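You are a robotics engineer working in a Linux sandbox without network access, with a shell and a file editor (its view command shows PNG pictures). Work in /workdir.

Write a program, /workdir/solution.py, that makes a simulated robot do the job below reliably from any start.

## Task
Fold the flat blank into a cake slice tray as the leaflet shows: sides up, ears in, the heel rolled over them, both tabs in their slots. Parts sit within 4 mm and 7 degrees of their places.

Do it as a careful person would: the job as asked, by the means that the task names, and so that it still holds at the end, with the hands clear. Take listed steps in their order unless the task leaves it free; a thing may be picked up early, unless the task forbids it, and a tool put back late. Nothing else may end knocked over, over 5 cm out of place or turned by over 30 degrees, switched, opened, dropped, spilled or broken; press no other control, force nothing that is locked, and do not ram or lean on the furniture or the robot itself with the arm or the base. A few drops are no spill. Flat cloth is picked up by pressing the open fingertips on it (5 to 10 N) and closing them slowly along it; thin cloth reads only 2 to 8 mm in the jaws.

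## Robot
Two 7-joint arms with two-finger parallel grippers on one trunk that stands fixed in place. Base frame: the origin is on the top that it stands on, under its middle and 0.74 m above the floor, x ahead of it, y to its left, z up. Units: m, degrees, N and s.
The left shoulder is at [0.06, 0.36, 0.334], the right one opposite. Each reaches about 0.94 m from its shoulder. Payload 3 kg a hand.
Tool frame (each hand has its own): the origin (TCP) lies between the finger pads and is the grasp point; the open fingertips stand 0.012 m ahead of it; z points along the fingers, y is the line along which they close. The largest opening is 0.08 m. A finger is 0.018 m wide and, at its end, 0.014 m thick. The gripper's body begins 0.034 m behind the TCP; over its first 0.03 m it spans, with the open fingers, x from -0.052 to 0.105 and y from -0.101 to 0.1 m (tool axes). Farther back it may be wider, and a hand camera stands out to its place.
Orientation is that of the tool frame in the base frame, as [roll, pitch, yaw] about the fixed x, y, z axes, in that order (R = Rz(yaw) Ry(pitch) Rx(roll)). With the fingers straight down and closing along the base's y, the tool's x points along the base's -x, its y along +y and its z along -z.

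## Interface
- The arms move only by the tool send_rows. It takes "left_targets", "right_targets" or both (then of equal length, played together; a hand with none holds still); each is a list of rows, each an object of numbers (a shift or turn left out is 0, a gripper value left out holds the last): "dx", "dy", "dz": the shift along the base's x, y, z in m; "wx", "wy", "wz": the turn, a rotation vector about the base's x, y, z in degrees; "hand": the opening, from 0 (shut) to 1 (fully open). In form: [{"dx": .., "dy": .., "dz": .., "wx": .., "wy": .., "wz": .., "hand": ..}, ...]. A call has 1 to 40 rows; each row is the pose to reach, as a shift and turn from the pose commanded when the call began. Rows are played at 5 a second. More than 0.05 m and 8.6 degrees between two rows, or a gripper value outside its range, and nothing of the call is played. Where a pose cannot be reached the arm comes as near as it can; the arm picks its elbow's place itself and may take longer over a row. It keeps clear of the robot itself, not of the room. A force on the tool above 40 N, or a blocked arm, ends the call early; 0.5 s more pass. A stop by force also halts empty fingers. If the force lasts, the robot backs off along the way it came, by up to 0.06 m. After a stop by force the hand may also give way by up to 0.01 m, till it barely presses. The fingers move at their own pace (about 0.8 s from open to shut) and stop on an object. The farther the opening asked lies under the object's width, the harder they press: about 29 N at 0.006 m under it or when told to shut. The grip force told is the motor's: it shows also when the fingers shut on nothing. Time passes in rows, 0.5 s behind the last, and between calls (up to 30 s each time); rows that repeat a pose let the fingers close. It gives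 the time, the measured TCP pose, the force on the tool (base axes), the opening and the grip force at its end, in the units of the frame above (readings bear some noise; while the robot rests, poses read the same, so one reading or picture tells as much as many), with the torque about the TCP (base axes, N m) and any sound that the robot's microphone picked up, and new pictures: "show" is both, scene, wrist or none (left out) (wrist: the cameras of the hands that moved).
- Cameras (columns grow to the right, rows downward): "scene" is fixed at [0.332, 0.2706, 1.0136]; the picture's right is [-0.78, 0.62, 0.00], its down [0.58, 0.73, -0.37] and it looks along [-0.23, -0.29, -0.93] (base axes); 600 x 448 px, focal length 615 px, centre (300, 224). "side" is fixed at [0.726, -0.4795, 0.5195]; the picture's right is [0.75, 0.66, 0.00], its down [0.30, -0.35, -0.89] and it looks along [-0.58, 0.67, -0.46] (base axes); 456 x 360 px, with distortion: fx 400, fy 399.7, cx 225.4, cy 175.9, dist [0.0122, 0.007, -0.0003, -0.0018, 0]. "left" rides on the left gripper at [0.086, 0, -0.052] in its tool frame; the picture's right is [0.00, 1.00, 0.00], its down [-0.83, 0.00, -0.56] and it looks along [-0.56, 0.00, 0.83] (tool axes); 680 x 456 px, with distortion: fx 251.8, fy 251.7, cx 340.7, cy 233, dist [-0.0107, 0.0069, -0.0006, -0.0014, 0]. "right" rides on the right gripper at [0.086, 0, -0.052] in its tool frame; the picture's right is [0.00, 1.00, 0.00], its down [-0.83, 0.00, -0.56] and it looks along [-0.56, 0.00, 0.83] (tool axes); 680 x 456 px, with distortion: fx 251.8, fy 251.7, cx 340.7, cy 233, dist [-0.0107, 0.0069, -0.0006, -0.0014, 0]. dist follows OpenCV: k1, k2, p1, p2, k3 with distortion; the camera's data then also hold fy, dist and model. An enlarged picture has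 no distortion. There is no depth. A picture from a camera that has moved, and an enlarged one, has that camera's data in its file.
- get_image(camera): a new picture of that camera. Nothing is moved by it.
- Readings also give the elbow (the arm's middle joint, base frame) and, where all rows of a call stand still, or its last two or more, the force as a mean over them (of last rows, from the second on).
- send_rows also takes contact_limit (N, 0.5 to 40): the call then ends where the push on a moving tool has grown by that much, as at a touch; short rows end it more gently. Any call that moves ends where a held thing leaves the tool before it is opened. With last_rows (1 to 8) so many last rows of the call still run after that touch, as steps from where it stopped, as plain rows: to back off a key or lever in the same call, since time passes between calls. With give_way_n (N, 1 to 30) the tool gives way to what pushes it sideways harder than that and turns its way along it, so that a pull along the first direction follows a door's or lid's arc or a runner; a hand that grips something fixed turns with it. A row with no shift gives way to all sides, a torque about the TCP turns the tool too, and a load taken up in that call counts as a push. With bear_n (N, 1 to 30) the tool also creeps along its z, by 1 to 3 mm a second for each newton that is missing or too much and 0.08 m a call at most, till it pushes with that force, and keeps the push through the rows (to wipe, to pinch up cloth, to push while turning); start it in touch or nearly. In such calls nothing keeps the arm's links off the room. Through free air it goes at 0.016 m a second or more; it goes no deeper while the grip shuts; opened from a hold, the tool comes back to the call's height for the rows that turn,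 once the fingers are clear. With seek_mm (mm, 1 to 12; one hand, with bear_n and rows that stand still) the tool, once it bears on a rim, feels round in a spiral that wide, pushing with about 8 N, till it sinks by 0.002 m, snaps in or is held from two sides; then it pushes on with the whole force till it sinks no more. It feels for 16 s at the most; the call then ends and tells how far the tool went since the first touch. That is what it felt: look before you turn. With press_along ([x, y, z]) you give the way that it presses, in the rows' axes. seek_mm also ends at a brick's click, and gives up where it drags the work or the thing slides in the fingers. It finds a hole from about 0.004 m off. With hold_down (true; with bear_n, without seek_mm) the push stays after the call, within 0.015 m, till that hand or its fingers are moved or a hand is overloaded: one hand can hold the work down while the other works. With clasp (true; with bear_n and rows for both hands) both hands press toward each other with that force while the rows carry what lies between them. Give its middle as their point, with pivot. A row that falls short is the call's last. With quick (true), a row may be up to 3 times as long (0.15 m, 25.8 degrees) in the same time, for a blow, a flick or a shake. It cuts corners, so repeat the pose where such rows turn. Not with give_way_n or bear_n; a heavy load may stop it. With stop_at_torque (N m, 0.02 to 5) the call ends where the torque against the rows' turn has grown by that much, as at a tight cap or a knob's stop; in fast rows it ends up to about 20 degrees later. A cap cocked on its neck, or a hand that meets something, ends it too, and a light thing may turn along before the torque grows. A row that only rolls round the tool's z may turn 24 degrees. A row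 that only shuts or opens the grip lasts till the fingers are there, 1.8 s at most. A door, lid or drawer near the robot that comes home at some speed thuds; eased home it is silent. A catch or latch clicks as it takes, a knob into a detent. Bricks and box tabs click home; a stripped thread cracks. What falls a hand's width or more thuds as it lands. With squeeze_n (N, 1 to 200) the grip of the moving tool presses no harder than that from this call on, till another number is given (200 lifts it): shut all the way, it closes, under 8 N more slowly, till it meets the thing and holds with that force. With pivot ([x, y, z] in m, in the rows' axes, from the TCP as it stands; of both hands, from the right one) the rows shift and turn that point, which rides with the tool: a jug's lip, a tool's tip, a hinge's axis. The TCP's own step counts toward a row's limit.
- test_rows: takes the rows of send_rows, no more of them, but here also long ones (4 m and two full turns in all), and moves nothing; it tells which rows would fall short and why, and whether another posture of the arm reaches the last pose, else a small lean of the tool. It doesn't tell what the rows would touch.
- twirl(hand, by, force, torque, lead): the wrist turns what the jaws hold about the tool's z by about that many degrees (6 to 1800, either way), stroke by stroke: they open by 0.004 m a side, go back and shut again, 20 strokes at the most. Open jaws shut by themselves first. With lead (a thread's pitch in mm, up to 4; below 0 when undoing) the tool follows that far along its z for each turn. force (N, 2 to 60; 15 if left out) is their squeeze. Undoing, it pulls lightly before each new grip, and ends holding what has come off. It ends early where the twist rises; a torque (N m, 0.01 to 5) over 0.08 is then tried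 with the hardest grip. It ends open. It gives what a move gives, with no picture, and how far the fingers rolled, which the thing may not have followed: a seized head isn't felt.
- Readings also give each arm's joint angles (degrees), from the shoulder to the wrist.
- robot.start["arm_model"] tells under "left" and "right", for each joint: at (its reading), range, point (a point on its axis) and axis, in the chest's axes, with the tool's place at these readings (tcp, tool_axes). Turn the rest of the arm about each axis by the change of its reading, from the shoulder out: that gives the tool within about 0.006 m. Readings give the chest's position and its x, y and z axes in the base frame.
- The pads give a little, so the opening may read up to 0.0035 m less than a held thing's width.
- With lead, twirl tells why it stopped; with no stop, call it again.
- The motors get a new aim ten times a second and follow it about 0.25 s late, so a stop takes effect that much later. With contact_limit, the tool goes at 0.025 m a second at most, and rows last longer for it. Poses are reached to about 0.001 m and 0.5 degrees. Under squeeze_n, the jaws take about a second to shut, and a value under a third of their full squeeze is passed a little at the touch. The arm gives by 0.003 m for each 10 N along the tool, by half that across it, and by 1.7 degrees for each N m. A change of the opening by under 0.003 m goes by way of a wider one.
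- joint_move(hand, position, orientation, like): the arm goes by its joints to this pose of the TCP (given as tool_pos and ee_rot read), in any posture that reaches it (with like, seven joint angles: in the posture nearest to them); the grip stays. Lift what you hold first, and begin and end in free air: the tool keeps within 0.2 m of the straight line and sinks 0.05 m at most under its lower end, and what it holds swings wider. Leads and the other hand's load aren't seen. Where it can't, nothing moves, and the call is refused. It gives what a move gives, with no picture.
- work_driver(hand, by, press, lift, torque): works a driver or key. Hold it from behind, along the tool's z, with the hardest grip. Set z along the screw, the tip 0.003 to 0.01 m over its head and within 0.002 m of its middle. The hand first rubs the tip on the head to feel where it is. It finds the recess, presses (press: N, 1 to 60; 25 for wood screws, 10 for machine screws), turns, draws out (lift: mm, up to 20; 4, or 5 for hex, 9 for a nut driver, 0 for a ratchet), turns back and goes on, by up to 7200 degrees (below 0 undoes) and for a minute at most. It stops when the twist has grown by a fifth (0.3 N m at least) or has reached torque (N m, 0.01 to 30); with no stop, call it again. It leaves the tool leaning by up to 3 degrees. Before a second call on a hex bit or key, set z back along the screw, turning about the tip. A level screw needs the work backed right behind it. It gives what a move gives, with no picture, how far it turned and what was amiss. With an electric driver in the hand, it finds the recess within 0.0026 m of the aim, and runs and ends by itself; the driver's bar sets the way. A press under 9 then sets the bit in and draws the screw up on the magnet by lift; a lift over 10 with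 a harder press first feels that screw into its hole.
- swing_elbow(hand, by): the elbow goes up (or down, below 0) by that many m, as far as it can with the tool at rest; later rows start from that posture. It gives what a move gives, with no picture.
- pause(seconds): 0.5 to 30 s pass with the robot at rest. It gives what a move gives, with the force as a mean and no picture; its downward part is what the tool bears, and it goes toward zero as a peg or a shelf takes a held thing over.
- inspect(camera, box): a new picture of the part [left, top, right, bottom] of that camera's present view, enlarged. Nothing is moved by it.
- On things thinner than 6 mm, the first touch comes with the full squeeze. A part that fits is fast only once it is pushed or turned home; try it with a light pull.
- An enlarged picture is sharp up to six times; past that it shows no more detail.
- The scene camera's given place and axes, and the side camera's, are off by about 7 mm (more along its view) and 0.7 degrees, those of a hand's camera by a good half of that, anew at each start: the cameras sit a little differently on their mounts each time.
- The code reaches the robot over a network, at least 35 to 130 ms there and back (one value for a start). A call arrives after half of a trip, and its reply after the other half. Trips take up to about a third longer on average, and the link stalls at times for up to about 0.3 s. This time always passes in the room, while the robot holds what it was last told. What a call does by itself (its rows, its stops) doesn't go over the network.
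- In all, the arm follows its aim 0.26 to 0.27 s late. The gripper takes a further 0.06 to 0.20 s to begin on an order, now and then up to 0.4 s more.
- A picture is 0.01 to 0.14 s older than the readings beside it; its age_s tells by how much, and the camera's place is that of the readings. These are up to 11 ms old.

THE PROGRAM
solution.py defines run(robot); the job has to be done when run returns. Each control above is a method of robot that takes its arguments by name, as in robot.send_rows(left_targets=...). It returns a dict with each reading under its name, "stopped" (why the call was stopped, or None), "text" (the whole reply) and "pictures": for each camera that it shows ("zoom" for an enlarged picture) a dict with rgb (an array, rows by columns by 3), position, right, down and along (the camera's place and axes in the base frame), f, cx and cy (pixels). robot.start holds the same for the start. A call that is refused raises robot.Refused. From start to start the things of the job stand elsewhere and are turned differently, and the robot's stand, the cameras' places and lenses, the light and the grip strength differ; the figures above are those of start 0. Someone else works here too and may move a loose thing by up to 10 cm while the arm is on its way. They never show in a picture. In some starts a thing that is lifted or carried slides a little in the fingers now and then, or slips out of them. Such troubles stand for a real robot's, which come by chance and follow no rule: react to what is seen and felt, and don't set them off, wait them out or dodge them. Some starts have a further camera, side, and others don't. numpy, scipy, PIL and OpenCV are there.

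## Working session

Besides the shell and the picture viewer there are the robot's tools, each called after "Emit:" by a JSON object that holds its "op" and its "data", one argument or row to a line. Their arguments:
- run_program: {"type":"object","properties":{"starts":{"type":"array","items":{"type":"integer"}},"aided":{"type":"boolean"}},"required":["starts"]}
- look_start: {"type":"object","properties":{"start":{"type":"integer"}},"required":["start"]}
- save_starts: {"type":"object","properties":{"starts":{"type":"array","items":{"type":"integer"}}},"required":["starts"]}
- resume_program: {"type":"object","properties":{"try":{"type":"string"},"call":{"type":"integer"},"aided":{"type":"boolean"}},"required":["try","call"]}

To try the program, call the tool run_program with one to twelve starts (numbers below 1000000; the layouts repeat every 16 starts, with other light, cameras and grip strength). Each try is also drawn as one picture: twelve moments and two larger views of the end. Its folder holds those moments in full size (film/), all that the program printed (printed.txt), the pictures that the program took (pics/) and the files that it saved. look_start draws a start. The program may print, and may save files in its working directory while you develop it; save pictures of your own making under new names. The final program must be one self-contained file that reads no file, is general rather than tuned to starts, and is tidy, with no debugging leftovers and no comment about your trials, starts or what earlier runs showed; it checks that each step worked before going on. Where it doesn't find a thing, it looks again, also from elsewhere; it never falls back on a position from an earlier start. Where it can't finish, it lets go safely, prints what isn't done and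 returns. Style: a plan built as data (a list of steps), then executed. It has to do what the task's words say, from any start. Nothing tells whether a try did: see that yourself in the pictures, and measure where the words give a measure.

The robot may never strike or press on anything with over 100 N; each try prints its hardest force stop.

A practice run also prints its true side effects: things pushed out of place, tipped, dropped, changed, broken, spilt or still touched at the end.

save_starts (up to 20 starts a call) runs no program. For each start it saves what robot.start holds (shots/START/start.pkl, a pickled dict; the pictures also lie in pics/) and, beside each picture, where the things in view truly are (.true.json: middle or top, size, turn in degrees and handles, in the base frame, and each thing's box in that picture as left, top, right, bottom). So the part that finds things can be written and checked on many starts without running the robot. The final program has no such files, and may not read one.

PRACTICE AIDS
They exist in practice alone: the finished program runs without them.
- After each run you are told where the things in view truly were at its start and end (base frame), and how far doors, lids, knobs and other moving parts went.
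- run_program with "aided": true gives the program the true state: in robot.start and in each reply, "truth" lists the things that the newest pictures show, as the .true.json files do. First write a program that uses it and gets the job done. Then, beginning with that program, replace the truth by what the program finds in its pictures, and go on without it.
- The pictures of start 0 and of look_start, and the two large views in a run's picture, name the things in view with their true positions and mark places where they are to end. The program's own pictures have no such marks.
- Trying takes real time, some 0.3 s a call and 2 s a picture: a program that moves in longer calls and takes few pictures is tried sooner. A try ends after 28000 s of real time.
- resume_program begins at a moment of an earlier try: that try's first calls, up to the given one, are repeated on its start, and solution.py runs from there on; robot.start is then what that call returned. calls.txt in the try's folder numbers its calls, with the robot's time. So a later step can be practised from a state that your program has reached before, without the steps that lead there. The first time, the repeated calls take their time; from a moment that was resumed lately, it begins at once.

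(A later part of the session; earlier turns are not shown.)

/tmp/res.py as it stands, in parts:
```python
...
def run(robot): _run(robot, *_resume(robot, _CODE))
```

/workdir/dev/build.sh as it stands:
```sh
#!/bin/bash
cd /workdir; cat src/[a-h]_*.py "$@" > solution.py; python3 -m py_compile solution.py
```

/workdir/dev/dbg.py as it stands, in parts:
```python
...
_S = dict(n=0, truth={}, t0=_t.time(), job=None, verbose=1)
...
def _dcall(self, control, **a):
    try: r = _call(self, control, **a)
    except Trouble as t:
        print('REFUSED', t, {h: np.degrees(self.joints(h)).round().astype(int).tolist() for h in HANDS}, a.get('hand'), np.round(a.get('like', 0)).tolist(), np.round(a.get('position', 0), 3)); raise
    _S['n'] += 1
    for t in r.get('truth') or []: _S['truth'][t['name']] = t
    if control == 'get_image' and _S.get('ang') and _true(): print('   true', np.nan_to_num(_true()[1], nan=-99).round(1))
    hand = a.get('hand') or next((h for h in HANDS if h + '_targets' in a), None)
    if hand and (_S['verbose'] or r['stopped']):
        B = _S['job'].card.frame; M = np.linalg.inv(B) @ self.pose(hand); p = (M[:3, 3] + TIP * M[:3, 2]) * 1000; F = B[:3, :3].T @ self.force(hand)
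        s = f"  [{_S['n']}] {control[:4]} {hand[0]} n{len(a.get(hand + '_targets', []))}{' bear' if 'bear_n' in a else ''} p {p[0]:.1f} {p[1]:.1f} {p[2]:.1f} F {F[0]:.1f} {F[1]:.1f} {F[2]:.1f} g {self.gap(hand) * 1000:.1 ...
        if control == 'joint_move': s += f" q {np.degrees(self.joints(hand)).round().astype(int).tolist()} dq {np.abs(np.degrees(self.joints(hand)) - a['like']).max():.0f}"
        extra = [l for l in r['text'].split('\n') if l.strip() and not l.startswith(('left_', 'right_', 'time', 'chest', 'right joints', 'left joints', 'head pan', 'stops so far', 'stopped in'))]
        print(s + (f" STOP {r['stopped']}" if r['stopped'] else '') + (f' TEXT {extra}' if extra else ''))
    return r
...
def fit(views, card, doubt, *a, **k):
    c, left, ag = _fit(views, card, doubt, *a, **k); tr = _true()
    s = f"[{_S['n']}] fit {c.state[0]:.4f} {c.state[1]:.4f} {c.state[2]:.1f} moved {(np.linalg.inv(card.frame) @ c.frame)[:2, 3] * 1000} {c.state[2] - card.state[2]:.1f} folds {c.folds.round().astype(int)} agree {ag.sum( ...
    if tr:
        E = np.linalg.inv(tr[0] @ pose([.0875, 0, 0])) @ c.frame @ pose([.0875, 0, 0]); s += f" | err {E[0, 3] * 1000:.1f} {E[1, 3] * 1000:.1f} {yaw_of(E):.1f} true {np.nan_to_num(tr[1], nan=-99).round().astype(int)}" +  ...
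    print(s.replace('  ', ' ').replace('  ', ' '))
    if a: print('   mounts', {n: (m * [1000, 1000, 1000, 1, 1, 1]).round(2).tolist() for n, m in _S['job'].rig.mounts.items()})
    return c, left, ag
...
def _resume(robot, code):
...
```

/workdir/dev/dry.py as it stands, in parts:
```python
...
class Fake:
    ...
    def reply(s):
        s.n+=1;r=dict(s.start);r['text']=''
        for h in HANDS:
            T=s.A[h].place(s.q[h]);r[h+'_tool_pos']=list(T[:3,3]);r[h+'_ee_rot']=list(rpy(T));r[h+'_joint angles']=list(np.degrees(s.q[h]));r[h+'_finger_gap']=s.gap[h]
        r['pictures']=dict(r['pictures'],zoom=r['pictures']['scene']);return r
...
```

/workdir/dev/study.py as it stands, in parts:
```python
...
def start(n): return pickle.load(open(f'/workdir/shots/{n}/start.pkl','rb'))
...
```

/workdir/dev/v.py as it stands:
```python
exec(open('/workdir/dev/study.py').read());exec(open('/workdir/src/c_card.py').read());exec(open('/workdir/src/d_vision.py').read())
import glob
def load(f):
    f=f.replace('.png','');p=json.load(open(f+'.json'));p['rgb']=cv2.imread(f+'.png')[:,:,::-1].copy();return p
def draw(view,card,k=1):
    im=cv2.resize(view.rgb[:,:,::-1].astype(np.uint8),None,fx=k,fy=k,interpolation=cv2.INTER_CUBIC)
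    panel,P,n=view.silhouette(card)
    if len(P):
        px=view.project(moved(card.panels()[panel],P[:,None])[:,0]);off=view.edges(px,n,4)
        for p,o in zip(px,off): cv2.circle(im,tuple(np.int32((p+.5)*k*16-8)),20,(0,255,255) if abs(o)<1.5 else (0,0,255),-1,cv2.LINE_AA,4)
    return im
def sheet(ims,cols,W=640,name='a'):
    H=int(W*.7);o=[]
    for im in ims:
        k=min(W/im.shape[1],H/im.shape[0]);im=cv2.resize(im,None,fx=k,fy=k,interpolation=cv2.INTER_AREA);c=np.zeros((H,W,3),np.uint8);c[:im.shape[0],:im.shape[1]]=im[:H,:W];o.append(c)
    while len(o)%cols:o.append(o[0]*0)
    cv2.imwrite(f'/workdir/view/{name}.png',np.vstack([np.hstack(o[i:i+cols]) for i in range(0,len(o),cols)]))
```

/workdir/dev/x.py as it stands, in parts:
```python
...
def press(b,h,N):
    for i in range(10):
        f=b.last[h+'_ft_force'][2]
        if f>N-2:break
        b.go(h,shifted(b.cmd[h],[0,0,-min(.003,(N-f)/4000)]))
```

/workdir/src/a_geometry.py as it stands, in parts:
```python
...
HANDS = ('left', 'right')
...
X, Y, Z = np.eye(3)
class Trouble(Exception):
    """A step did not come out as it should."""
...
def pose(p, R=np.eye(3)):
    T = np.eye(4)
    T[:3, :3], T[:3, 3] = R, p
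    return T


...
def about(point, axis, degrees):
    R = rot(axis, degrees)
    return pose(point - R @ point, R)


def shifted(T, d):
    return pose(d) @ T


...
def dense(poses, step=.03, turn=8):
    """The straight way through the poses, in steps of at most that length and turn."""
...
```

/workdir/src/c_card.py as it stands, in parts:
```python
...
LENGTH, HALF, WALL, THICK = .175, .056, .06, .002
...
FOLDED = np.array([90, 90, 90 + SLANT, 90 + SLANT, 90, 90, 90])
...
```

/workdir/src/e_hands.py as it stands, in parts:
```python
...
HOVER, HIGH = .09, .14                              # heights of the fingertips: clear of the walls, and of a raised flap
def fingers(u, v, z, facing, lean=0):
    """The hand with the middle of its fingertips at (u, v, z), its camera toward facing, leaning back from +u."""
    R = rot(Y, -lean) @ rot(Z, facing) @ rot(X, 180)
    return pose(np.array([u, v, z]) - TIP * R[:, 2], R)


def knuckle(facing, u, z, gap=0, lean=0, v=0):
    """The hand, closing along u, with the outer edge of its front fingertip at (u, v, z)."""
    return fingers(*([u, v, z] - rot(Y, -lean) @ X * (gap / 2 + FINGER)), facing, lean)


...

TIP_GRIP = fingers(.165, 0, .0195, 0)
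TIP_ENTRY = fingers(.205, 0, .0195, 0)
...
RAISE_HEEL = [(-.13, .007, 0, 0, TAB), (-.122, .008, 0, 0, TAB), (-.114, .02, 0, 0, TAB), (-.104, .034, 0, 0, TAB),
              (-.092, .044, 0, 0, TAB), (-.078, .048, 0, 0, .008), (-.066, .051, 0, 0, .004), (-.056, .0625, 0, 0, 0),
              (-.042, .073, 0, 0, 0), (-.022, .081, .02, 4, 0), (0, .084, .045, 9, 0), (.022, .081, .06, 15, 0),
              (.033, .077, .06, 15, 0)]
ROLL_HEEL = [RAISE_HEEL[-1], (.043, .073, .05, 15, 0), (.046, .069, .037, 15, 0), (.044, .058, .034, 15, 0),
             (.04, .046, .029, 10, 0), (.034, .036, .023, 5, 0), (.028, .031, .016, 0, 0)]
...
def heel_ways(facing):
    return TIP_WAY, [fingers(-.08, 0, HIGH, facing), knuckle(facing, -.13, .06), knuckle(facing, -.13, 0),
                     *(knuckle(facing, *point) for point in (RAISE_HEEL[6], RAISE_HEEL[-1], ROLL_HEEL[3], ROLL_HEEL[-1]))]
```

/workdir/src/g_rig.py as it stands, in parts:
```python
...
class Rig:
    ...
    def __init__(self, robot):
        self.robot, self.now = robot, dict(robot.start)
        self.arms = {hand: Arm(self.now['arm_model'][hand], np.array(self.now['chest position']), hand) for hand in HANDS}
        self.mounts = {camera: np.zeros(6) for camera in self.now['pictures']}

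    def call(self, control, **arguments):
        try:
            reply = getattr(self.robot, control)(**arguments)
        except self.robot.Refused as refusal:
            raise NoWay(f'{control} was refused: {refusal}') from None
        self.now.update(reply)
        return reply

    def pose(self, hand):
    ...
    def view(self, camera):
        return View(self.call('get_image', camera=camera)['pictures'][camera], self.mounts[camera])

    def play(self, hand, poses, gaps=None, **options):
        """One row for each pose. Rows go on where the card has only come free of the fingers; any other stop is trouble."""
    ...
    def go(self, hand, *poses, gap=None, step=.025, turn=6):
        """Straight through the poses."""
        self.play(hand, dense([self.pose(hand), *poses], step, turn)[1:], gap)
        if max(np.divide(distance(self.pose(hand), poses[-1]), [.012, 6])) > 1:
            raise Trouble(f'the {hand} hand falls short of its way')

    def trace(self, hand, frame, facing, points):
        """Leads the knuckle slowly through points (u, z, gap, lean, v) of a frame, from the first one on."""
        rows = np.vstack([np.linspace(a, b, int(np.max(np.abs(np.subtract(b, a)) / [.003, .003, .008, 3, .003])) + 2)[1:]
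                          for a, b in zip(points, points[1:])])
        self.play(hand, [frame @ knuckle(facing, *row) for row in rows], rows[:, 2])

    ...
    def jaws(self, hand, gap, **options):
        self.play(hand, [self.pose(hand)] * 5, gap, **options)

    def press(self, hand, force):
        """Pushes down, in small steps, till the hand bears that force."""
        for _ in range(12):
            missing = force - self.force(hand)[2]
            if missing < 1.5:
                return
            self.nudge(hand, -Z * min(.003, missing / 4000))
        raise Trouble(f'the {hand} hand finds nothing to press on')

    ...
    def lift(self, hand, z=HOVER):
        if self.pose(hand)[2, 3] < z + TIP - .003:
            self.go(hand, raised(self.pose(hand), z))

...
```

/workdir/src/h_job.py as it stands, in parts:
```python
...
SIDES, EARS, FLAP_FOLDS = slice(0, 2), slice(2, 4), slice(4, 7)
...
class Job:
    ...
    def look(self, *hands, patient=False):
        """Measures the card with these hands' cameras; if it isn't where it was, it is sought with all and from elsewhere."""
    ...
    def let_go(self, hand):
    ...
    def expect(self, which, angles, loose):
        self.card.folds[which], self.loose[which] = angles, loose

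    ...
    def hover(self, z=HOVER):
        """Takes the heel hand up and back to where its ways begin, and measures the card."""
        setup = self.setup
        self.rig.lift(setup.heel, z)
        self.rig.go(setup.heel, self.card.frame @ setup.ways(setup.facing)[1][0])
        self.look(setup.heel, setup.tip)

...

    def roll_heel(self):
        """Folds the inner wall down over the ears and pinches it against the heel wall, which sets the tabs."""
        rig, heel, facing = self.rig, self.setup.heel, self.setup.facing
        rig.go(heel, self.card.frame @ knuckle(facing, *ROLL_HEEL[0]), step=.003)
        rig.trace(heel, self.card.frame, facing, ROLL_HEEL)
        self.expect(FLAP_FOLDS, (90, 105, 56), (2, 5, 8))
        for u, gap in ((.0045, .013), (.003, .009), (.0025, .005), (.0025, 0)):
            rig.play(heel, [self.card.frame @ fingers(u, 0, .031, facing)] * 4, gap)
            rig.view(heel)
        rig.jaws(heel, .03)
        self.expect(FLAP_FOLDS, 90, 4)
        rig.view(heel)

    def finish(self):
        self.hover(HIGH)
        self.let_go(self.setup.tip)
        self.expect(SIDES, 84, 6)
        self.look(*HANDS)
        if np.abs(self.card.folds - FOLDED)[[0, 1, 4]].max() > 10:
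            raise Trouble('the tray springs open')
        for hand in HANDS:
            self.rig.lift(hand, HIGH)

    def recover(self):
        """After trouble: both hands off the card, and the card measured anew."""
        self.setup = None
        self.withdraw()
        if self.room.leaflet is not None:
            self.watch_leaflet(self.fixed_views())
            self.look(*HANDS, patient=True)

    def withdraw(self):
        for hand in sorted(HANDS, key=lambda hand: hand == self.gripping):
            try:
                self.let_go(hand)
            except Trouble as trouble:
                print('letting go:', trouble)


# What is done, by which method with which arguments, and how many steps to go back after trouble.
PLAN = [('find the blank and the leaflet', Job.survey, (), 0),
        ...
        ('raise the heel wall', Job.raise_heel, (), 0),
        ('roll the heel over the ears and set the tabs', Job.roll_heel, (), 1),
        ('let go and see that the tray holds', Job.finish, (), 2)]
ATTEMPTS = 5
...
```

View /workdir/view/a.png

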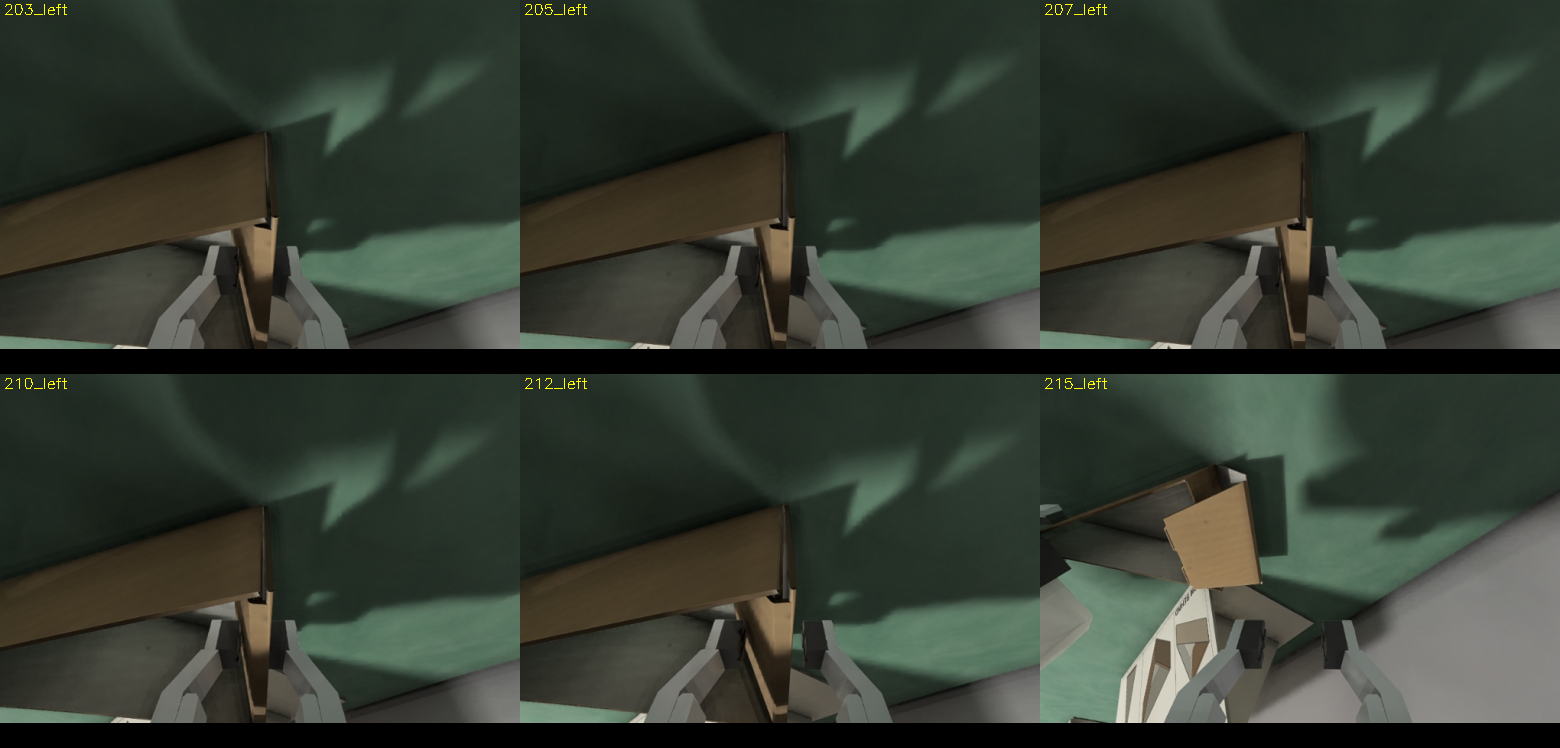

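```bash
cd /workdir && cat > dev/xp.sh <<'EOF'
#!/bin/bash
# xp.sh RUN STATECALL X.py: experiment(job) from a saved state, with the readings of the resumed call
cd /workdir; f=$(ls runs/$1*/state_$(printf %03d $2).txt | head -1)
printf "\n_CODE = '%s'\ndef run(robot):\n    job, at = _resume(robot, _CODE); job.rig.now.update({k: v for k, v in robot.start.items() if k != 'pictures'}); _S['ang'] = 1; _S['n'] = ${4:-$2}; experiment(job)\n" "$(cat $f)" > /tmp/res.py
dev/build.sh dev/dbg.py $3 /tmp/res.py; echo $f
EOF
chmod +x dev/xp.sh
python3 - <<'EOF'
import re
s=open('/workdir/dev/dbg.py').read()
s=s.replace("g {self.gap(hand) * 1000:.1f}\"","g {self.gap(hand) * 1000:.1f}/{self.now[hand + '_grip_force']:.0f}\"")
open('/workdir/dev/dbg.py','w').write(s)
EOF
cat > dev/x1.py <<'EOF'
def experiment(job):
    rig, heel, facing = job.rig, job.setup.heel, job.setup.facing
    B = job.card.frame
    for u, z, lean, gap in ((.006, .031, -10, .017), (.005, .031, -10, .012), (.004, .031, -10, 0), (.0035, .031, -6, 0), (.003, .031, -3, 0), (.003, .031, 0, 0), (.003, .031, 3, 0)):
        rig.play(heel, dense([rig.pose(heel), B @ fingers(u + .03 * np.sin(np.radians(lean)) * .5, 0, z, facing, lean)], .002, 1.5)[1:] + [B @ fingers(u + .03 * np.sin(np.radians(lean)) * .5, 0, z, facing, lean)] * 2, gap)
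        print(rig.now['text'][-300:] if 'click' in rig.now['text'] else '', end='')
        rig.view(heel)
    rig.jaws(heel, .03)
    rig.view(heel)
EOF
dev/xp.sh 050 166 dev/x1.py 169
```

```text
runs/050_start7/state_166.txt
```

Emit:
{"op": "resume_program", "data": {
  "try": "050_start7",
  "call": 169,
  "aided": true
}}

```text
start 7: the program ran to its end; ended at 340 s after 16 calls; force stops 0; side effects: slice right side is still touched; slice left side is still touched; picture: runs/051_start7/film.png
truly, at the start (base frame, m): cake slice blank middle [0.293, -0.001, 0.001], turned -148.0 degrees; leaflet middle [0.514, -0.135, 0.133], turned -88.0 degrees; cake slice blank left side middle [0.347, 0.021, 0.001], turned to -0.0 degrees (shut 90.0, open 0.0); cake slice blank right side middle [0.249, -0.041, 0.001], turned to -0.0 degrees (shut 90.0, open 0.0)
truly, at the end (base frame, m): cake slice blank middle [0.338, 0.089, 0.002], turned 132.0 degrees; cake slice blank inner wall middle [0.399, 0.145, 0.034], turned to 95.9 degrees (shut 90.0, open 0.0); cake slice blank heel wall middle [0.403, 0.148, 0.032], turned to 89.3 degrees (shut 90.0, open 0.0); cake slice blank wall top middle [0.401, 0.147, 0.062], turned to 83.4 degrees (shut 90.0, open 0.0); cake slice blank right ear middle [0.379, 0.171, 0.03], turned to 106.9 degrees (shut 107.0, open 0.0); cake slice blank left ear middle [0.423, 0.123, 0.03], turned to 107.0 degrees (shut 107.0, open 0.0); cake slice blank right side middle [0.318, 0.11, 0.032], turned to 90.8 degrees (shut 90.0, open 0.0); cake slice blank left side middle [0.356, 0.067, 0.032], turned to 90.8 degrees (shut 90.0, open 0.0); leaflet middle [0.514, -0.135, 0.133], turned -88.0 degrees
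truly, parts that move: cake slice blank left side turns from 90 (shut) to 0 (open) degrees: -0 at the start, -0 to 91.7 on the way, 90.8 at the end; cake slice blank right side turns from 90 (shut) to 0 (open) degrees: -0 at the start, -0 to 90.8 on the way, 90.8 at the end; cake slice blank right ear turns from 107 (shut) to 0 (open) degrees: 0.4 at the start, 0.4 to 107.4 on the way, 106.9 at the end; cake slice blank heel wall turns from 90 (shut) to 0 (open) degrees: -0 at the start, -0.1 to 90.2 on the way, 89.3 at the end; cake slice blank wall top turns from 90 (shut) to 0 (open) degrees: 0.2 at the start, 0.2 to 105.6 on the way, 83.4 at the end; cake slice blank left ear turns from 107 (shut) to 0 (open) degrees: 0.3 at the start, 0.3 to 107.4 on the way, 107 at the end; cake slice blank inner wall turns from 90 (shut) to 0 (open) degrees: 0 at the start, 0 to 104.9 on the way, 95.9 at the end
  [170] send l n9 p 3.1 -1.0 31.6 F -2.2 0.5 5.5 g 18.3/5
   true [ 91.1  90.5 107.  107.   89.3 103.9  59.3]
  [172] send l n4 p 2.5 0.6 32.7 F -3.4 -0.3 10.2 g 16.2/18
   true [ 91.2  90.5 107.2 107.1  89.9  91.   75.6]
  [174] send l n3 p -1.0 0.8 32.0 F -12.0 -1.1 9.3 g 9.4/28
   true [ 91.   90.6 107.4 107.3  90.1  76.8 103.5]
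  [176] send l n6 p 0.1 0.5 31.6 F -12.1 0.7 11.3 g 7.8/25
   true [ 90.9  90.7 107.4 107.4  90.2  76.2 104.1]
  [178] send l n5 p 1.8 0.1 31.3 F -15.1 1.1 12.9 g 6.5/22
   true [ 90.9  90.7 107.4 107.4  90.2  76.2 104.1]
  [180] send l n5 p 2.4 -0.0 31.3 F -12.4 -1.8 9.6 g 6.3/21
   true [ 90.8  90.8 107.4 107.4  90.2  76.1 104.2]
  [182] send l n5 p 3.2 0.2 31.2 F -12.7 -2.7 10.8 g 6.4/22
   true [ 90.8  90.8 107.4 107.4  90.1  75.4 104.9]
  [184] send l n5 p 9.0 -0.7 26.5 F 0.0 -0.4 1.0 g 29.6/0
   true [ 90.8  90.8 107.  106.9  89.3  83.3  95.9]
```

```bash
cd /workdir; cat > dev/x1.py <<'EOF'
def experiment(job):
    rig, heel, facing = job.rig, job.setup.heel, job.setup.facing
    B = job.card.frame
    def P(lean, u=.0015): return B @ about(np.array([u, 0, .046]), Y, -lean) @ fingers(u, 0, .0335, facing)
    rig.go(heel, P(-9, .004), gap=.018, step=.002, turn=2); rig.view(heel)
    rig.play(heel, [P(-9)] * 8, 0, squeeze_n=15); rig.view(heel)
    print({k: v for k, v in rig.now.items() if k not in ('pictures', 'truth', 'text') and not k.startswith(('left', 'right', 'chest', 'arm_'))})
    rig.play(heel, [P(l) for l in np.linspace(-8, 3, 8)]); rig.view(heel)
    rig.jaws(heel, .03, squeeze_n=200)
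    rig.view(heel)
    rig.lift(heel, .075); rig.view(heel)
    rig.go(heel, B @ fingers(.0025, 0, .07, facing), gap=0)
    rig.go(heel, B @ fingers(.0025, 0, .064, facing), gap=0)
    rig.press(heel, 10); rig.view(heel)
    rig.lift(heel, .075); rig.view(heel)
    job.expect(FLAP_FOLDS, 90, 4)
    job.finish()
    rig.call('pause', seconds=20); rig.view(heel)
EOF
python3 - <<'EOF'
s=open('/workdir/dev/dbg.py').read()
s=s.replace("agree {ag.sum():.2f} stray","agree {ag.sum():.2f} {(ag * 1000).round().astype(int)} stray")
open('/workdir/dev/dbg.py','w').write(s)
EOF
dev/xp.sh 050 166 dev/x1.py 169
```

```text
runs/050_start7/state_166.txt
```

Emit:
{"op": "resume_program", "data": {
  "try": "050_start7",
  "call": 169,
  "aided": true
}}

```text
start 7: the program ran to its end; ended at 370 s after 30 calls; force stops 0; side effects: none; picture: runs/052_start7/film.png
truly, at the start (base frame, m): cake slice blank middle [0.293, -0.001, 0.001], turned -148.0 degrees; leaflet middle [0.514, -0.135, 0.133], turned -88.0 degrees; cake slice blank left side middle [0.347, 0.021, 0.001], turned to -0.0 degrees (shut 90.0, open 0.0); cake slice blank right side middle [0.249, -0.041, 0.001], turned to -0.0 degrees (shut 90.0, open 0.0)
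truly, at the end (base frame, m): cake slice blank middle [0.337, 0.088, 0.001], turned 132.0 degrees; cake slice blank wall top middle [0.401, 0.146, 0.061], turned to 88.8 degrees (shut 90.0, open 0.0); cake slice blank heel wall middle [0.402, 0.147, 0.031], turned to 89.3 degrees (shut 90.0, open 0.0); cake slice blank inner wall middle [0.398, 0.144, 0.033], turned to 90.5 degrees (shut 90.0, open 0.0); cake slice blank left side middle [0.355, 0.066, 0.031], turned to 91.1 degrees (shut 90.0, open 0.0); cake slice blank right side middle [0.317, 0.108, 0.031], turned to 90.5 degrees (shut 90.0, open 0.0); cake slice blank right ear middle [0.378, 0.17, 0.03], turned to 106.9 degrees (shut 107.0, open 0.0); cake slice blank left ear middle [0.422, 0.121, 0.03], turned to 107.0 degrees (shut 107.0, open 0.0); leaflet middle [0.514, -0.135, 0.133], turned -88.0 degrees
truly, parts that move: cake slice blank left side turns from 90 (shut) to 0 (open) degrees: -0 at the start, -0 to 91.2 on the way, 91.1 at the end; cake slice blank right side turns from 90 (shut) to 0 (open) degrees: -0 at the start, -0 to 90.5 on the way, 90.5 at the end; cake slice blank inner wall turns from 90 (shut) to 0 (open) degrees: 52.4 at the start, 52.4 to 105.5 on the way, 90.5 at the end; cake slice blank heel wall turns from 90 (shut) to 0 (open) degrees: 90 at the start, 89.2 to 90 on the way, 89.3 at the end; cake slice blank wall top turns from 90 (shut) to 0 (open) degrees: 105 at the start, 74.9 to 105 on the way, 88.8 at the end; cake slice blank right ear turns from 107 (shut) to 0 (open) degrees: 107.1 at the start, 106.9 to 107.1 on the way, 106.9 at the end; cake slice blank left ear turns from 107 (shut) to 0 (open) degrees: 107 at the start, 107 to 107 on the way, 107 at the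 end
  [170] send l n5 p 2.3 -1.2 33.3 F -0.7 1.3 1.3 g 17.9/1
   true [ 91.2  90.5 -99.  106.9  89.2 103.2  60.4]
  [172] send l n8 p 0.2 0.6 33.9 F 2.5 0.5 1.7 g 17.1/13
   true [ 91.1  90.5 -99.  106.9  89.2  99.7  65. ]
{'stopped': None, 'time': 329.4, 'taken': ''}
  [174] send l n8 p 0.1 0.2 34.0 F -1.9 0.1 0.4 g 6.7/14
   true [ 91.1  90.5 -99.  107.   89.6  74.9 105.5]
  [176] send l n5 p 0.1 0.3 34.0 F -0.2 -1.0 -0.1 g 29.5/0
   true [ 91.1  90.5 -99.  106.9  89.3  86.1  93.2]
  [178] send l n2 p 1.6 0.1 74.4 F 0.8 -1.0 -0.2 g 29.5/0
   true [ 91.1  90.5 -99.  106.9  89.3  86.4  92.9]
  [180] send l n1 p 1.3 -0.1 69.8 F -0.0 0.1 0.8 g 0.1/22
  [181] send l n1 p 3.5 0.1 63.8 F 0.0 1.3 -0.8 g 0.1/22
  [182] send l n1 p 3.1 -0.1 62.1 F 0.6 -1.0 3.6 g 0.1/22 TEXT ['heard: click, click']
  [183] send l n1 p 3.0 -0.0 62.0 F 0.4 -1.7 5.8 g 0.1/22
  [184] send l n1 p 2.9 0.0 61.9 F 0.7 -2.2 9.5 g 0.1/22
   true [ 91.1  90.5 -99.  106.9  89.3  88.8  90.5]
  [186] send l n1 p 3.1 0.7 71.9 F -0.2 -0.4 0.0 g 0.1/22
   true [ 91.1  90.5 -99.  106.9  89.3  88.8  90.5]
  [188] send l n3 p 3.5 0.8 140.5 F 0.2 -0.6 0.8 g 0.1/21
  [189] send l n4 p -81.3 -1.4 140.4 F -0.3 0.1 0.2 g 0.1/22
   true [ 91.1  90.5 -99.  106.9  89.3  88.8  90.5]
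   true [ 91.1  90.5 -99.  106.9  89.3  88.8  90.5]
[191] fit 0.4032 0.1484 -137.9 moved [-4.624 -0.364] -0.2 folds [ 89 90 106 106 89 90 90] agree 0.42 [ 0 40 180 36 20 140 0 0] stray 0.00 doubt 0.3 0.4 0.2 | err -2.1 -0.5 0.1 true [ 91 90 -99 107 89 89 90]
  [192] send r n1 p 172.8 0.8 21.3 F 0.2 -0.3 -0.1 g 12.2/10
  [193] send r n5 p 172.9 0.7 21.1 F -0.3 -0.6 0.2 g 79.6/0
  [194] send r n3 p 174.7 1.6 88.9 F 0.8 -0.3 -0.4 g 79.6/0
   true [ 91.1  90.5 -99.  106.9  89.3  88.8  90.5]
   true [ 91.1  90.5 107.  106.9  89.3  88.8  90.5]
[196] fit 0.4029 0.1480 -136.9 moved [0.482 0.064] 1.1 folds [ 90 88 106 105 92 90 90] agree 0.75 [ 0 304 140 48 32 124 104 0] stray 0.00 doubt 0.3 0.3 0.2 | err -1.6 1.2 1.1 true [ 91 90 107 107 89 89 90]
  [197] send r n3 p 172.9 -1.8 140.4 F -0.1 -0.0 0.2 g 79.6/0
   true [ 91.1  90.5 107.  106.9  89.3  88.8  90.5]
```

```bash
cd /workdir
python3 - <<'EOF'
import re
p='/workdir/src/h_job.py'; s=open(p).read()
a=s.index("    def roll_heel(self):"); b=s.index("    def recover(self):")
s=s[:a]+'''    def roll_heel(self):
        """Folds the inner wall down over the ears and pinches it against the heel wall.

        The tabs ride on the floor on their way, so the inner wall has to rise a little: the hand rocks as it shuts.
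        """
        rig, heel, facing = self.rig, self.setup.heel, self.setup.facing
        rig.go(heel, self.card.frame @ knuckle(facing, *ROLL_HEEL[0]), step=.003)
        rig.trace(heel, self.card.frame, facing, ROLL_HEEL)
        self.expect(FLAP_FOLDS, (90, 95, 70), (2, 12, 20))
        for most in (4, 8, 12):
            rig.go(heel, self.card.frame @ heel_pinch(facing, -9, .004), gap=.018, step=.002, turn=2)
            rig.play(heel, [self.card.frame @ heel_pinch(facing, lean) for lean in np.r_[[-9] * 4, np.arange(-8, most, 1.5)]], 0)
            if rig.gap(heel) < .0095:
                break
        else:
            raise Trouble('the inner wall does not come against the heel wall')
        rig.jaws(heel, .03)
        self.expect(FLAP_FOLDS, 90, 4)

    def set_tabs(self):
        """Presses on the top of the heel till both tabs have clicked into their slots."""
        rig, heel = self.rig, self.setup.heel
        top = self.card.frame @ fingers(.0025, 0, WALL + .004, self.setup.facing)
        rig.lift(heel, .075)
        rig.go(heel, shifted(top, .008 * Z), gap=0)
        rig.go(heel, top)
        for force in (9, 16, 24):
            rig.press(heel, force, .008)
            if rig.clicks >= 2:
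                return
        raise Trouble('the tabs do not click')

    def finish(self):
        self.hover(HIGH)
        self.let_go(self.setup.tip)
        self.expect(slice(0, 7), FOLDED, 4)
        self.look(*HANDS)
        if np.abs(self.card.folds - FOLDED).max() > 7:
            raise Trouble('the tray springs open')
        for hand in HANDS:
            self.rig.lift(hand, HIGH)

'''+s[b:]
s=s.replace("""        ('roll the heel over the ears and set the tabs', Job.roll_heel, (), 1),
        ('let go and see that the tray holds', Job.finish, (), 2)]""","""        ('roll the heel over the ears', Job.roll_heel, (), 1),
        ('press the tabs into their slots', Job.set_tabs, (), 2),
        ('let go and see that the tray holds', Job.finish, (), 3)]""")
open(p,'w').write(s)
p='/workdir/src/g_rig.py'; s=open(p).read()
s=s.replace("""for camera in self.now['pictures']}
""","""for camera in self.now['pictures']}
        self.clicks = 0
""")
s=s.replace("""        self.now.update(reply)
""","""        self.now.update(reply)
        self.clicks += ''.join(re.findall('heard:.*', reply['text'])).count('click')
""")
s=s.replace('''    def press(self, hand, force):
        """Pushes down, in small steps, till the hand bears that force."""
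        for _ in range(12):
            missing = force - self.force(hand)[2]
            if missing < 1.5:
                return
''','''    def press(self, hand, force, farthest=.02):
        """Pushes down, in small steps, till the hand bears that force."""
        lowest = self.pose(hand)[2, 3] - farthest
        for _ in range(14):
            missing = force - self.force(hand)[2]
            if missing < 1.5:
                return
            if self.pose(hand)[2, 3] < lowest:
                break
''')
open(p,'w').write(s)
p='/workdir/src/e_hands.py'; s=open(p).read()
s=s.replace('''TIP_GRIP = fingers''','''def heel_pinch(facing, lean, u=.0015):
    """The fingers astride the rolled heel, leaning about their pads."""
    return about(np.array([u, 0, .046]), Y, -lean) @ fingers(u, 0, .0335, facing)


TIP_GRIP = fingers''')
s=s.replace("""(RAISE_HEEL[6], RAISE_HEEL[-1], ROLL_HEEL[3], ROLL_HEEL[-1]))]""","""(RAISE_HEEL[6], RAISE_HEEL[-1], ROLL_HEEL[3])), heel_pinch(facing, -9)]""")
open(p,'w').write(s)
EOF
cat dev/st3.py; cat dev/study.py; ls shots; nproc
```

```text
exec(open('/workdir/dev/v.py').read())
for f in('e_hands','f_plan'):exec(open(f'/workdir/src/{f}.py').read())
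for n in map(int,sys.argv[1:]):
    A,room,B=world(n);now={h:A[h].at for h in HANDS};card=Card([0,0,0]);card.put(B)
    room.table=[-.04,.12];room.note_on_table(moved(B,card.rims(.01)[0]));room.note_on_table(moved(room.leaflet,np.array([[.19,.2,0],[.19,-.2,0]])))
    print(n,B[:2,3],yaw_of(B).round())
    for name,ways,folds,spots,lam in(('sides',sides_ways,[0]*7,[s for s,w in DRAG_SPOTS if w==1],.012),('ears',ears_ways,[90,90,0,0,0,0,0],[TIP_GRIP],.012),('heel',heel_ways,[90,90,90,90,0,0,0],[TIP_GRIP],.012)):
        t=time.time();card.folds[:]=folds;R=Roads(room,card,spots);c=R.costs(card.frame)[0]
        s=best_setup(room,card,ways,np.r_[card.frame[None],R.frames],np.r_[0,c*lam+.002],now)
        if not s: print('  ',name,'none',round(time.time()-t));continue
        w=R.route(card.frame,s.frame);L=sum(R.way_length(a,b) for a,b in zip(w,w[1:]))
        print('  ',name,f'ease {s.ease*1000:.0f} val {s.value*1000:.0f}',s.frame[:2,3],yaw_of(s.frame).round(),'tip',s.tip,s.facing,f'len {L:.2f}',*[np.degrees(q).round().astype(int).tolist() for q in s.postures.values()],round(time.time()-t),flush=True)
        card.put(s.frame);now=s.postures
import os
os.environ['OMP_NUM_THREADS']=os.environ['OPENBLAS_NUM_THREADS']='1'
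exec(open('/workdir/src/a_geometry.py').read());exec(open('/workdir/src/b_arm.py').read())
import pickle,time,json,sys
np.set_printoptions(precision=3,suppress=True,linewidth=200)
def start(n): return pickle.load(open(f'/workdir/shots/{n}/start.pkl','rb'))
BEHIND={0:(-.11,-.03,174,.36),8:(-.07,0.01,180,.41),10:(-.10,.05,176,.355),15:(-.065,.04,179,.36)}
REAR={2:-.155,5:-.105,14:-.12,9:-.08}
def truth(n):
    th=json.load(open(f'/workdir/shots/{n}/pics/000_scene.true.json'))['things']
    t=th[0];B=flat(*t['centre'][:2],t['yaw']+90)@pose([-.0875,0,0])
    if n in BEHIND: x,y,a,e=BEHIND[n];return B,flat(x,y,a),(-.3,e)
    t=[t for t in th if t['name']=='leaflet'][0]
    return B,flat(*t['centre'][:2],t['yaw']+90)@pose([-.0965,0,0]),(REAR.get(n,-.055),.55)
def world(n):
    S=start(n);A={h:Arm(S['arm_model'][h],np.array(S['chest position']),h) for h in HANDS};B,L,tb=truth(n)
    r=Room(A);r.leaflet=L;r.table=list(tb);return A,r,B
TIP=.0122;HA=17.3
def hand(u,v,z,facing,roll=0):
    """facing: bearing of the camera side"""
    R=rot(Z,facing)@rot(X,180+roll);return pose(np.array([u,v,z])-R[:,2]*TIP,R)
def tracks(room,h,G,keys,need=.004,lim=3):
    arm=room.arms[h];T=G[:,None]@np.array(keys)[None]
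    ok=np.flatnonzero(room.clear(placed(T,HAND)).min(1)>need)
    if not len(ok): return np.zeros(0,int),np.zeros((0,len(keys),7)),np.zeros(0)
    own,q=arm.postures(T[ok,0]);own=ok[own];Q=np.zeros((len(q),0,7));score=np.full(len(q),1.)
    for k in range(len(keys)):
        p,there=arm.solve(q,T[own,k]);m=arm.margin(p);good=there&(m>lim)&(np.abs(p-q).max(1)<1.2)
        own,q,Q,score,m=own[good],p[good],Q[good],score[good],m[good]
        c=room.clear(arm.spheres(q),h) if len(q) else np.zeros(0);good=c>need
        score=np.minimum(score,np.minimum(c,m/600))
        own,q,Q,score=own[good],q[good],np.concatenate([Q,q[:,None]],1)[good],score[good]
    return own,Q,score
def best(own,score,n):
    b=np.zeros(n);np.maximum.at(b,own,score);return b
0
1
10
11
12
13
14
15
2
3
4
5
6
7
8
9
2
```

```bash
cd /workdir && (python3 dev/st3.py 0 1 2 3 4 5 6 7 > /tmp/a.txt 2>&1 &) ; python3 dev/st3.py 8 9 10 11 12 13 14 15 > /tmp/b.txt 2>&1; sleep 20; cat /tmp/a.txt /tmp/b.txt
```

```text
0 [0.153 0.106] -63.0
   sides ease 9 val 2 [0.23  0.148] -70.0 tip right 90 len 0.10 [57, 14, -7, 142, 4, 25, -45] [102, 13, -55, 152, -154, -24, 43] 10
   ears ease 10 val 5 [0.23  0.088] -70.0 tip right 90 len 0.08 [41, -2, 6, 165, 1, 17, -64] [102, 13, -54, 151, -153, -24, 43] 9
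   heel ease 0 val -8 [ 0.23  -0.072] -70.0 tip right -90 len 0.18 [69, 12, -55, 152, -154, -23, 60] [99, -9, -33, 159, -10, 29, 95] 9
1 [ 0.184 -0.094] 99.0
   sides ease 11 val 3 [ 0.279 -0.263] 130.0 tip left -90 len 0.25 [91, 21, -5, 130, 4, 30, 15] [71, 13, -56, 151, -154, -23, -48] 7
   ears ease 5 val 2 [ 0.279 -0.263] 130.0 tip left 90 len 0.00 [87, 13, -7, 142, 4, 25, 27] [-36, 13, 55, 151, 152, -24, -176] 11
   heel ease 0 val -8 [ 0.29  -0.128] 110.0 tip left 90 len 0.17 [57, -4, 5, 167, 1, 16, -9] [157, 44, -110, 169, 60, 49, -29] 14
2 [-0.001 -0.162] 3.0
   sides none 6
   ears ease 11 val -1 [0.181 0.157] 50.0 tip left -90 len 0.55 [58, 12, -55, 152, -154, -23, 29] [33, 19, 44, 140, -29, 28, -39] 7
   heel ease 0 val -3 [0.205 0.154] 60.0 tip left -90 len 0.03 [55, 11, -56, 153, -156, -22, 37] [18, 6, 57, 146, -10, 32, -66] 8
3 [ 0.251 -0.065] 158.0
   sides ease 11 val 4 [ 0.279 -0.263] 130.0 tip left -90 len 0.24 [81, 21, 5, 130, -3, 30, 20] [71, 13, -56, 152, -154, -23, -48] 15
   ears ease 11 val 4 [ 0.225 -0.086] 60.0 tip left 90 len 0.28 [38, 2, 7, 160, -1, 18, -74] [106, 13, -55, 151, -154, -23, -123] 20
   heel ease 0 val -6 [ 0.34 -0.03] 90.0 tip left -90 len 0.16 [28, -4, 5, 168, 1, 16, -57] [91, -14, -54, 160, -22, 30, -123] 27
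4 [ 0.11  -0.081] 29.0
   sides ease 9 val -11 [ 0.2  -0.13] 90.0 tip left -90 len 0.24 [-29, 40, 90, 165, -72, 42, 20] [101, 15, -54, 149, -152, -25, 21] 12
   ears ease 19 val 10 [0.301 0.117] 50.0 tip left 90 len 0.33 [-15, 2, 27, 159, -3, 19, -115] [111, 19, -42, 141, 27, 28, 85] 11
   heel ease 0 val -2 [0.301 0.097] 50.0 tip left 90 len 0.02 [-12, 3, 27, 158, -4, 19, -111] [102, 1, -37, 149, 1, 30, 104] 23
5 [ 0.142 -0.074] 92.0
   sides ease 11 val -1 [0.299 0.223] -130.0 tip right 90 len 0.52 [36, 9, 27, 150, -11, 22, 41] [75, 13, -56, 151, -154, -23, -44] 9
   ears ease 20 val 8 [0.277 0.101] 40.0 tip left -90 len 0.57 [-10, 4, 28, 157, -6, 19, -117] [39, 12, 26, 146, -13, 24, -53] 11
   heel ease 0 val -2 [0.281 0.097] 50.0 tip left -90 len 0.03 [-11, 0, 27, 162, -1, 18, -113] [33, -1, 34, 151, 1, 30, -74] 16
6 [ 0.16  -0.053] 81.0
   sides ease 11 val 2 [ 0.285 -0.27 ] 100.0 tip left -90 len 0.28 [68, 14, 7, 141, -4, 25, -19] [68, 13, -56, 152, -154, -23, -22] 18
   ears ease 11 val 5 [ 0.245 -0.106] 60.0 tip left -90 len 0.22 [57, 5, -11, 155, 3, 20, -77] [100, 12, -55, 152, -155, -23, 52] 24
   heel ease 0 val -5 [ 0.34 -0.03] 90.0 tip left 90 len 0.14 [29, -4, 5, 168, 1, 16, -57] [89, -13, -51, 160, -21, 30, 56] 33
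7 [0.247 0.073] -58.0
   sides ease 10 val 4 [0.152 0.05 ] -20.0 tip right 90 len 0.13 [-4, 33, 56, 131, -47, 39, -54] [-28, 40, 87, 162, -71, 43, 14] 23
   ears ease 20 val 13 [0.254 0.105] 30.0 tip left -90 len 0.22 [-26, 7, 46, 156, -14, 20, -118] [5, 26, 62, 142, -46, 33, -16] 8
   heel ease 0 val -3 [0.257 0.081] 40.0 tip left -90 len 0.03 [-27, 3, 48, 159, -8, 19, -112] [-28, 27, 93, 151, -45, 40, -27] 37
8 [ 0.219 -0.047] 114.0
   sides ease 11 val 3 [ 0.23  -0.168] 70.0 tip left -90 len 0.19 [59, 0, 6, 162, 0, 18, -63] [92, 12, -56, 152, -155, -23, 33] 18
   ears ease 11 val 7 [ 0.225 -0.086] 60.0 tip left -90 len 0.09 [38, 2, 7, 160, -1, 18, -74] [106, 12, -55, 152, -154, -23, 57] 14
   heel ease 0 val -7 [ 0.205 -0.114] -60.0 tip right 90 len 0.37 [63, 12, -55, 152, -154, -23, 44] [67, -2, 9, 153, 1, 29, -75] 14
9 [ 0.278 -0.166] 125.0
   sides ease 8 val -3 [ 0.25  -0.208] 110.0 tip left -90 len 0.09 [36, 11, 43, 150, -20, 23, 9] [84, 13, -56, 152, -154, -23, -15] 16
   ears ease 20 val 10 [0.301 0.097] 50.0 tip left -90 len 0.40 [-13, 3, 28, 158, -4, 19, -111] [92, 12, -26, 145, 13, 24, -86] 9
   heel ease 1 val 0 [0.301 0.097] 50.0 tip left -90 len 0.00 [-13, 3, 28, 158, -4, 19, -111] [99, 1, -34, 149, 1, 30, -76] 27
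10 [0.191 0.145] -61.0
   sides ease 11 val 5 [0.25  0.168] -70.0 tip right 90 len 0.08 [43, 17, 7, 136, -4, 27, -40] [96, 12, -56, 152, -155, -23, 38] 16
   ears ease 11 val 7 [0.225 0.086] -60.0 tip right 90 len 0.10 [52, 2, -7, 160, 1, 18, -75] [106, 13, -55, 151, -153, -23, 57] 15
   heel ease 1 val -7 [0.205 0.114] 60.0 tip left -90 len 0.37 [63, 12, -55, 152, -154, -23, 44] [84, -2, -9, 153, -1, 29, -74] 15
11 [ 0.128 -0.027] 38.0
   sides ease 8 val -1 [ 0.2  -0.13] 90.0 tip left -90 len 0.23 [-30, 40, 90, 165, -72, 42, 19] [101, 15, -54, 149, -152, -25, 21] 10
   ears ease 17 val 7 [0.301 0.117] 50.0 tip left 90 len 0.33 [-15, 2, 27, 159, -3, 19, -115] [111, 19, -42, 141, 27, 28, 85] 14
   heel ease 0 val -3 [0.305 0.114] 60.0 tip left 90 len 0.03 [-16, -2, 28, 164, 3, 17, -111] [120, 5, -56, 146, 8, 31, 88] 21
12 [ 0.142 -0.035] 29.0
   sides ease 10 val 2 [0.152 0.05 ] -20.0 tip right 90 len 0.21 [-4, 33, 56, 132, -47, 39, -54] [-28, 40, 88, 162, -71, 43, 14] 20
   ears ease 11 val 6 [0.241 0.003] -50.0 tip right 90 len 0.14 [-16, 2, 49, 161, -4, 18, -94] [-38, 18, 91, 163, -47, 24, -42] 27
   heel ease 0 val -3 [ 0.237 -0.041] -40.0 tip right 90 len 0.05 [-20, 3, 48, 159, -7, 19, -105] [-42, 28, 105, 159, -46, 38, -26] 35
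13 [ 0.261 -0.042] -98.0
   sides ease 11 val 1 [0.29  0.208] -110.0 tip right 90 len 0.31 [49, 10, 7, 148, -3, 23, 6] [81, 12, -56, 152, -155, -23, -18] 14
   ears ease 20 val 9 [0.301 0.077] 50.0 tip left -90 len 0.54 [-10, 4, 27, 157, -5, 19, -107] [55, 9, 7, 149, -3, 22, -75] 16
   heel ease 0 val -0 [0.301 0.077] 50.0 tip left -90 len 0.00 [-10, 4, 27, 157, -5, 19, -107] [20, -3, 44, 152, 4, 30, -80] 25
14 [ 0.149 -0.145] -146.0
   sides ease 7 val -7 [ 0.275 -0.286] 120.0 tip left -90 len 0.37 [60, 22, 23, 130, -16, 31, 18] [68, 11, -57, 154, -157, -22, -40] 5
   ears ease 11 val 1 [ 0.181 -0.157] -50.0 tip right 90 len 0.58 [58, 12, -55, 152, -154, -23, 29] [33, 19, 44, 140, -29, 28, -39] 7
   heel ease 0 val -3 [ 0.205 -0.154] -60.0 tip right 90 len 0.03 [55, 11, -56, 153, -156, -22, 37] [18, 6, 58, 146, -10, 32, -66] 9
15 [ 0.153 -0.026] 64.0
   sides ease 8 val -8 [ 0.2  -0.13] 90.0 tip left -90 len 0.19 [-29, 40, 90, 165, -72, 42, 19] [101, 15, -54, 149, -152, -25, 21] 9
   ears ease 9 val 3 [ 0.195 -0.05 ] 80.0 tip left -90 len 0.09 [96, 14, -54, 150, -152, -24, 98] [103, 14, -46, 147, -155, -25, 45] 7
   heel ease 0 val -6 [0.21  0.072] 70.0 tip left -90 len 0.14 [71, 9, -54, 155, -159, -21, 68] [83, -9, -12, 160, -4, 28, -86] 8
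```

View /workdir/shots/2/pics/000_scene.png

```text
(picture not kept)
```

```bash
cd /workdir && cat > dev/x1.py <<'EOF'
def experiment(job):
    rig, heel, facing = job.rig, job.setup.heel, job.setup.facing
    B = job.card.frame
    rig.go(heel, B @ heel_pinch(facing, -1, .004), gap=.018, step=.002, turn=2); rig.view(heel)
    rig.play(heel, [B @ heel_pinch(facing, -1)] * 8, 0, squeeze_n=15); rig.view(heel)
    for a, b in ((0, 3), (4, 7), (8, 11), (12, 15)):
        rig.play(heel, [B @ heel_pinch(facing, l) for l in np.linspace(a, b, 3)]); rig.view(heel)
        if rig.gap(heel) < .0095: break
    rig.jaws(heel, .03, squeeze_n=200)
    rig.view(heel)
    job.expect(FLAP_FOLDS, 90, 4)
    job.set_tabs(); job.finish()
EOF
dev/xp.sh 050 166 dev/x1.py 169
```

```text
runs/050_start7/state_166.txt
```

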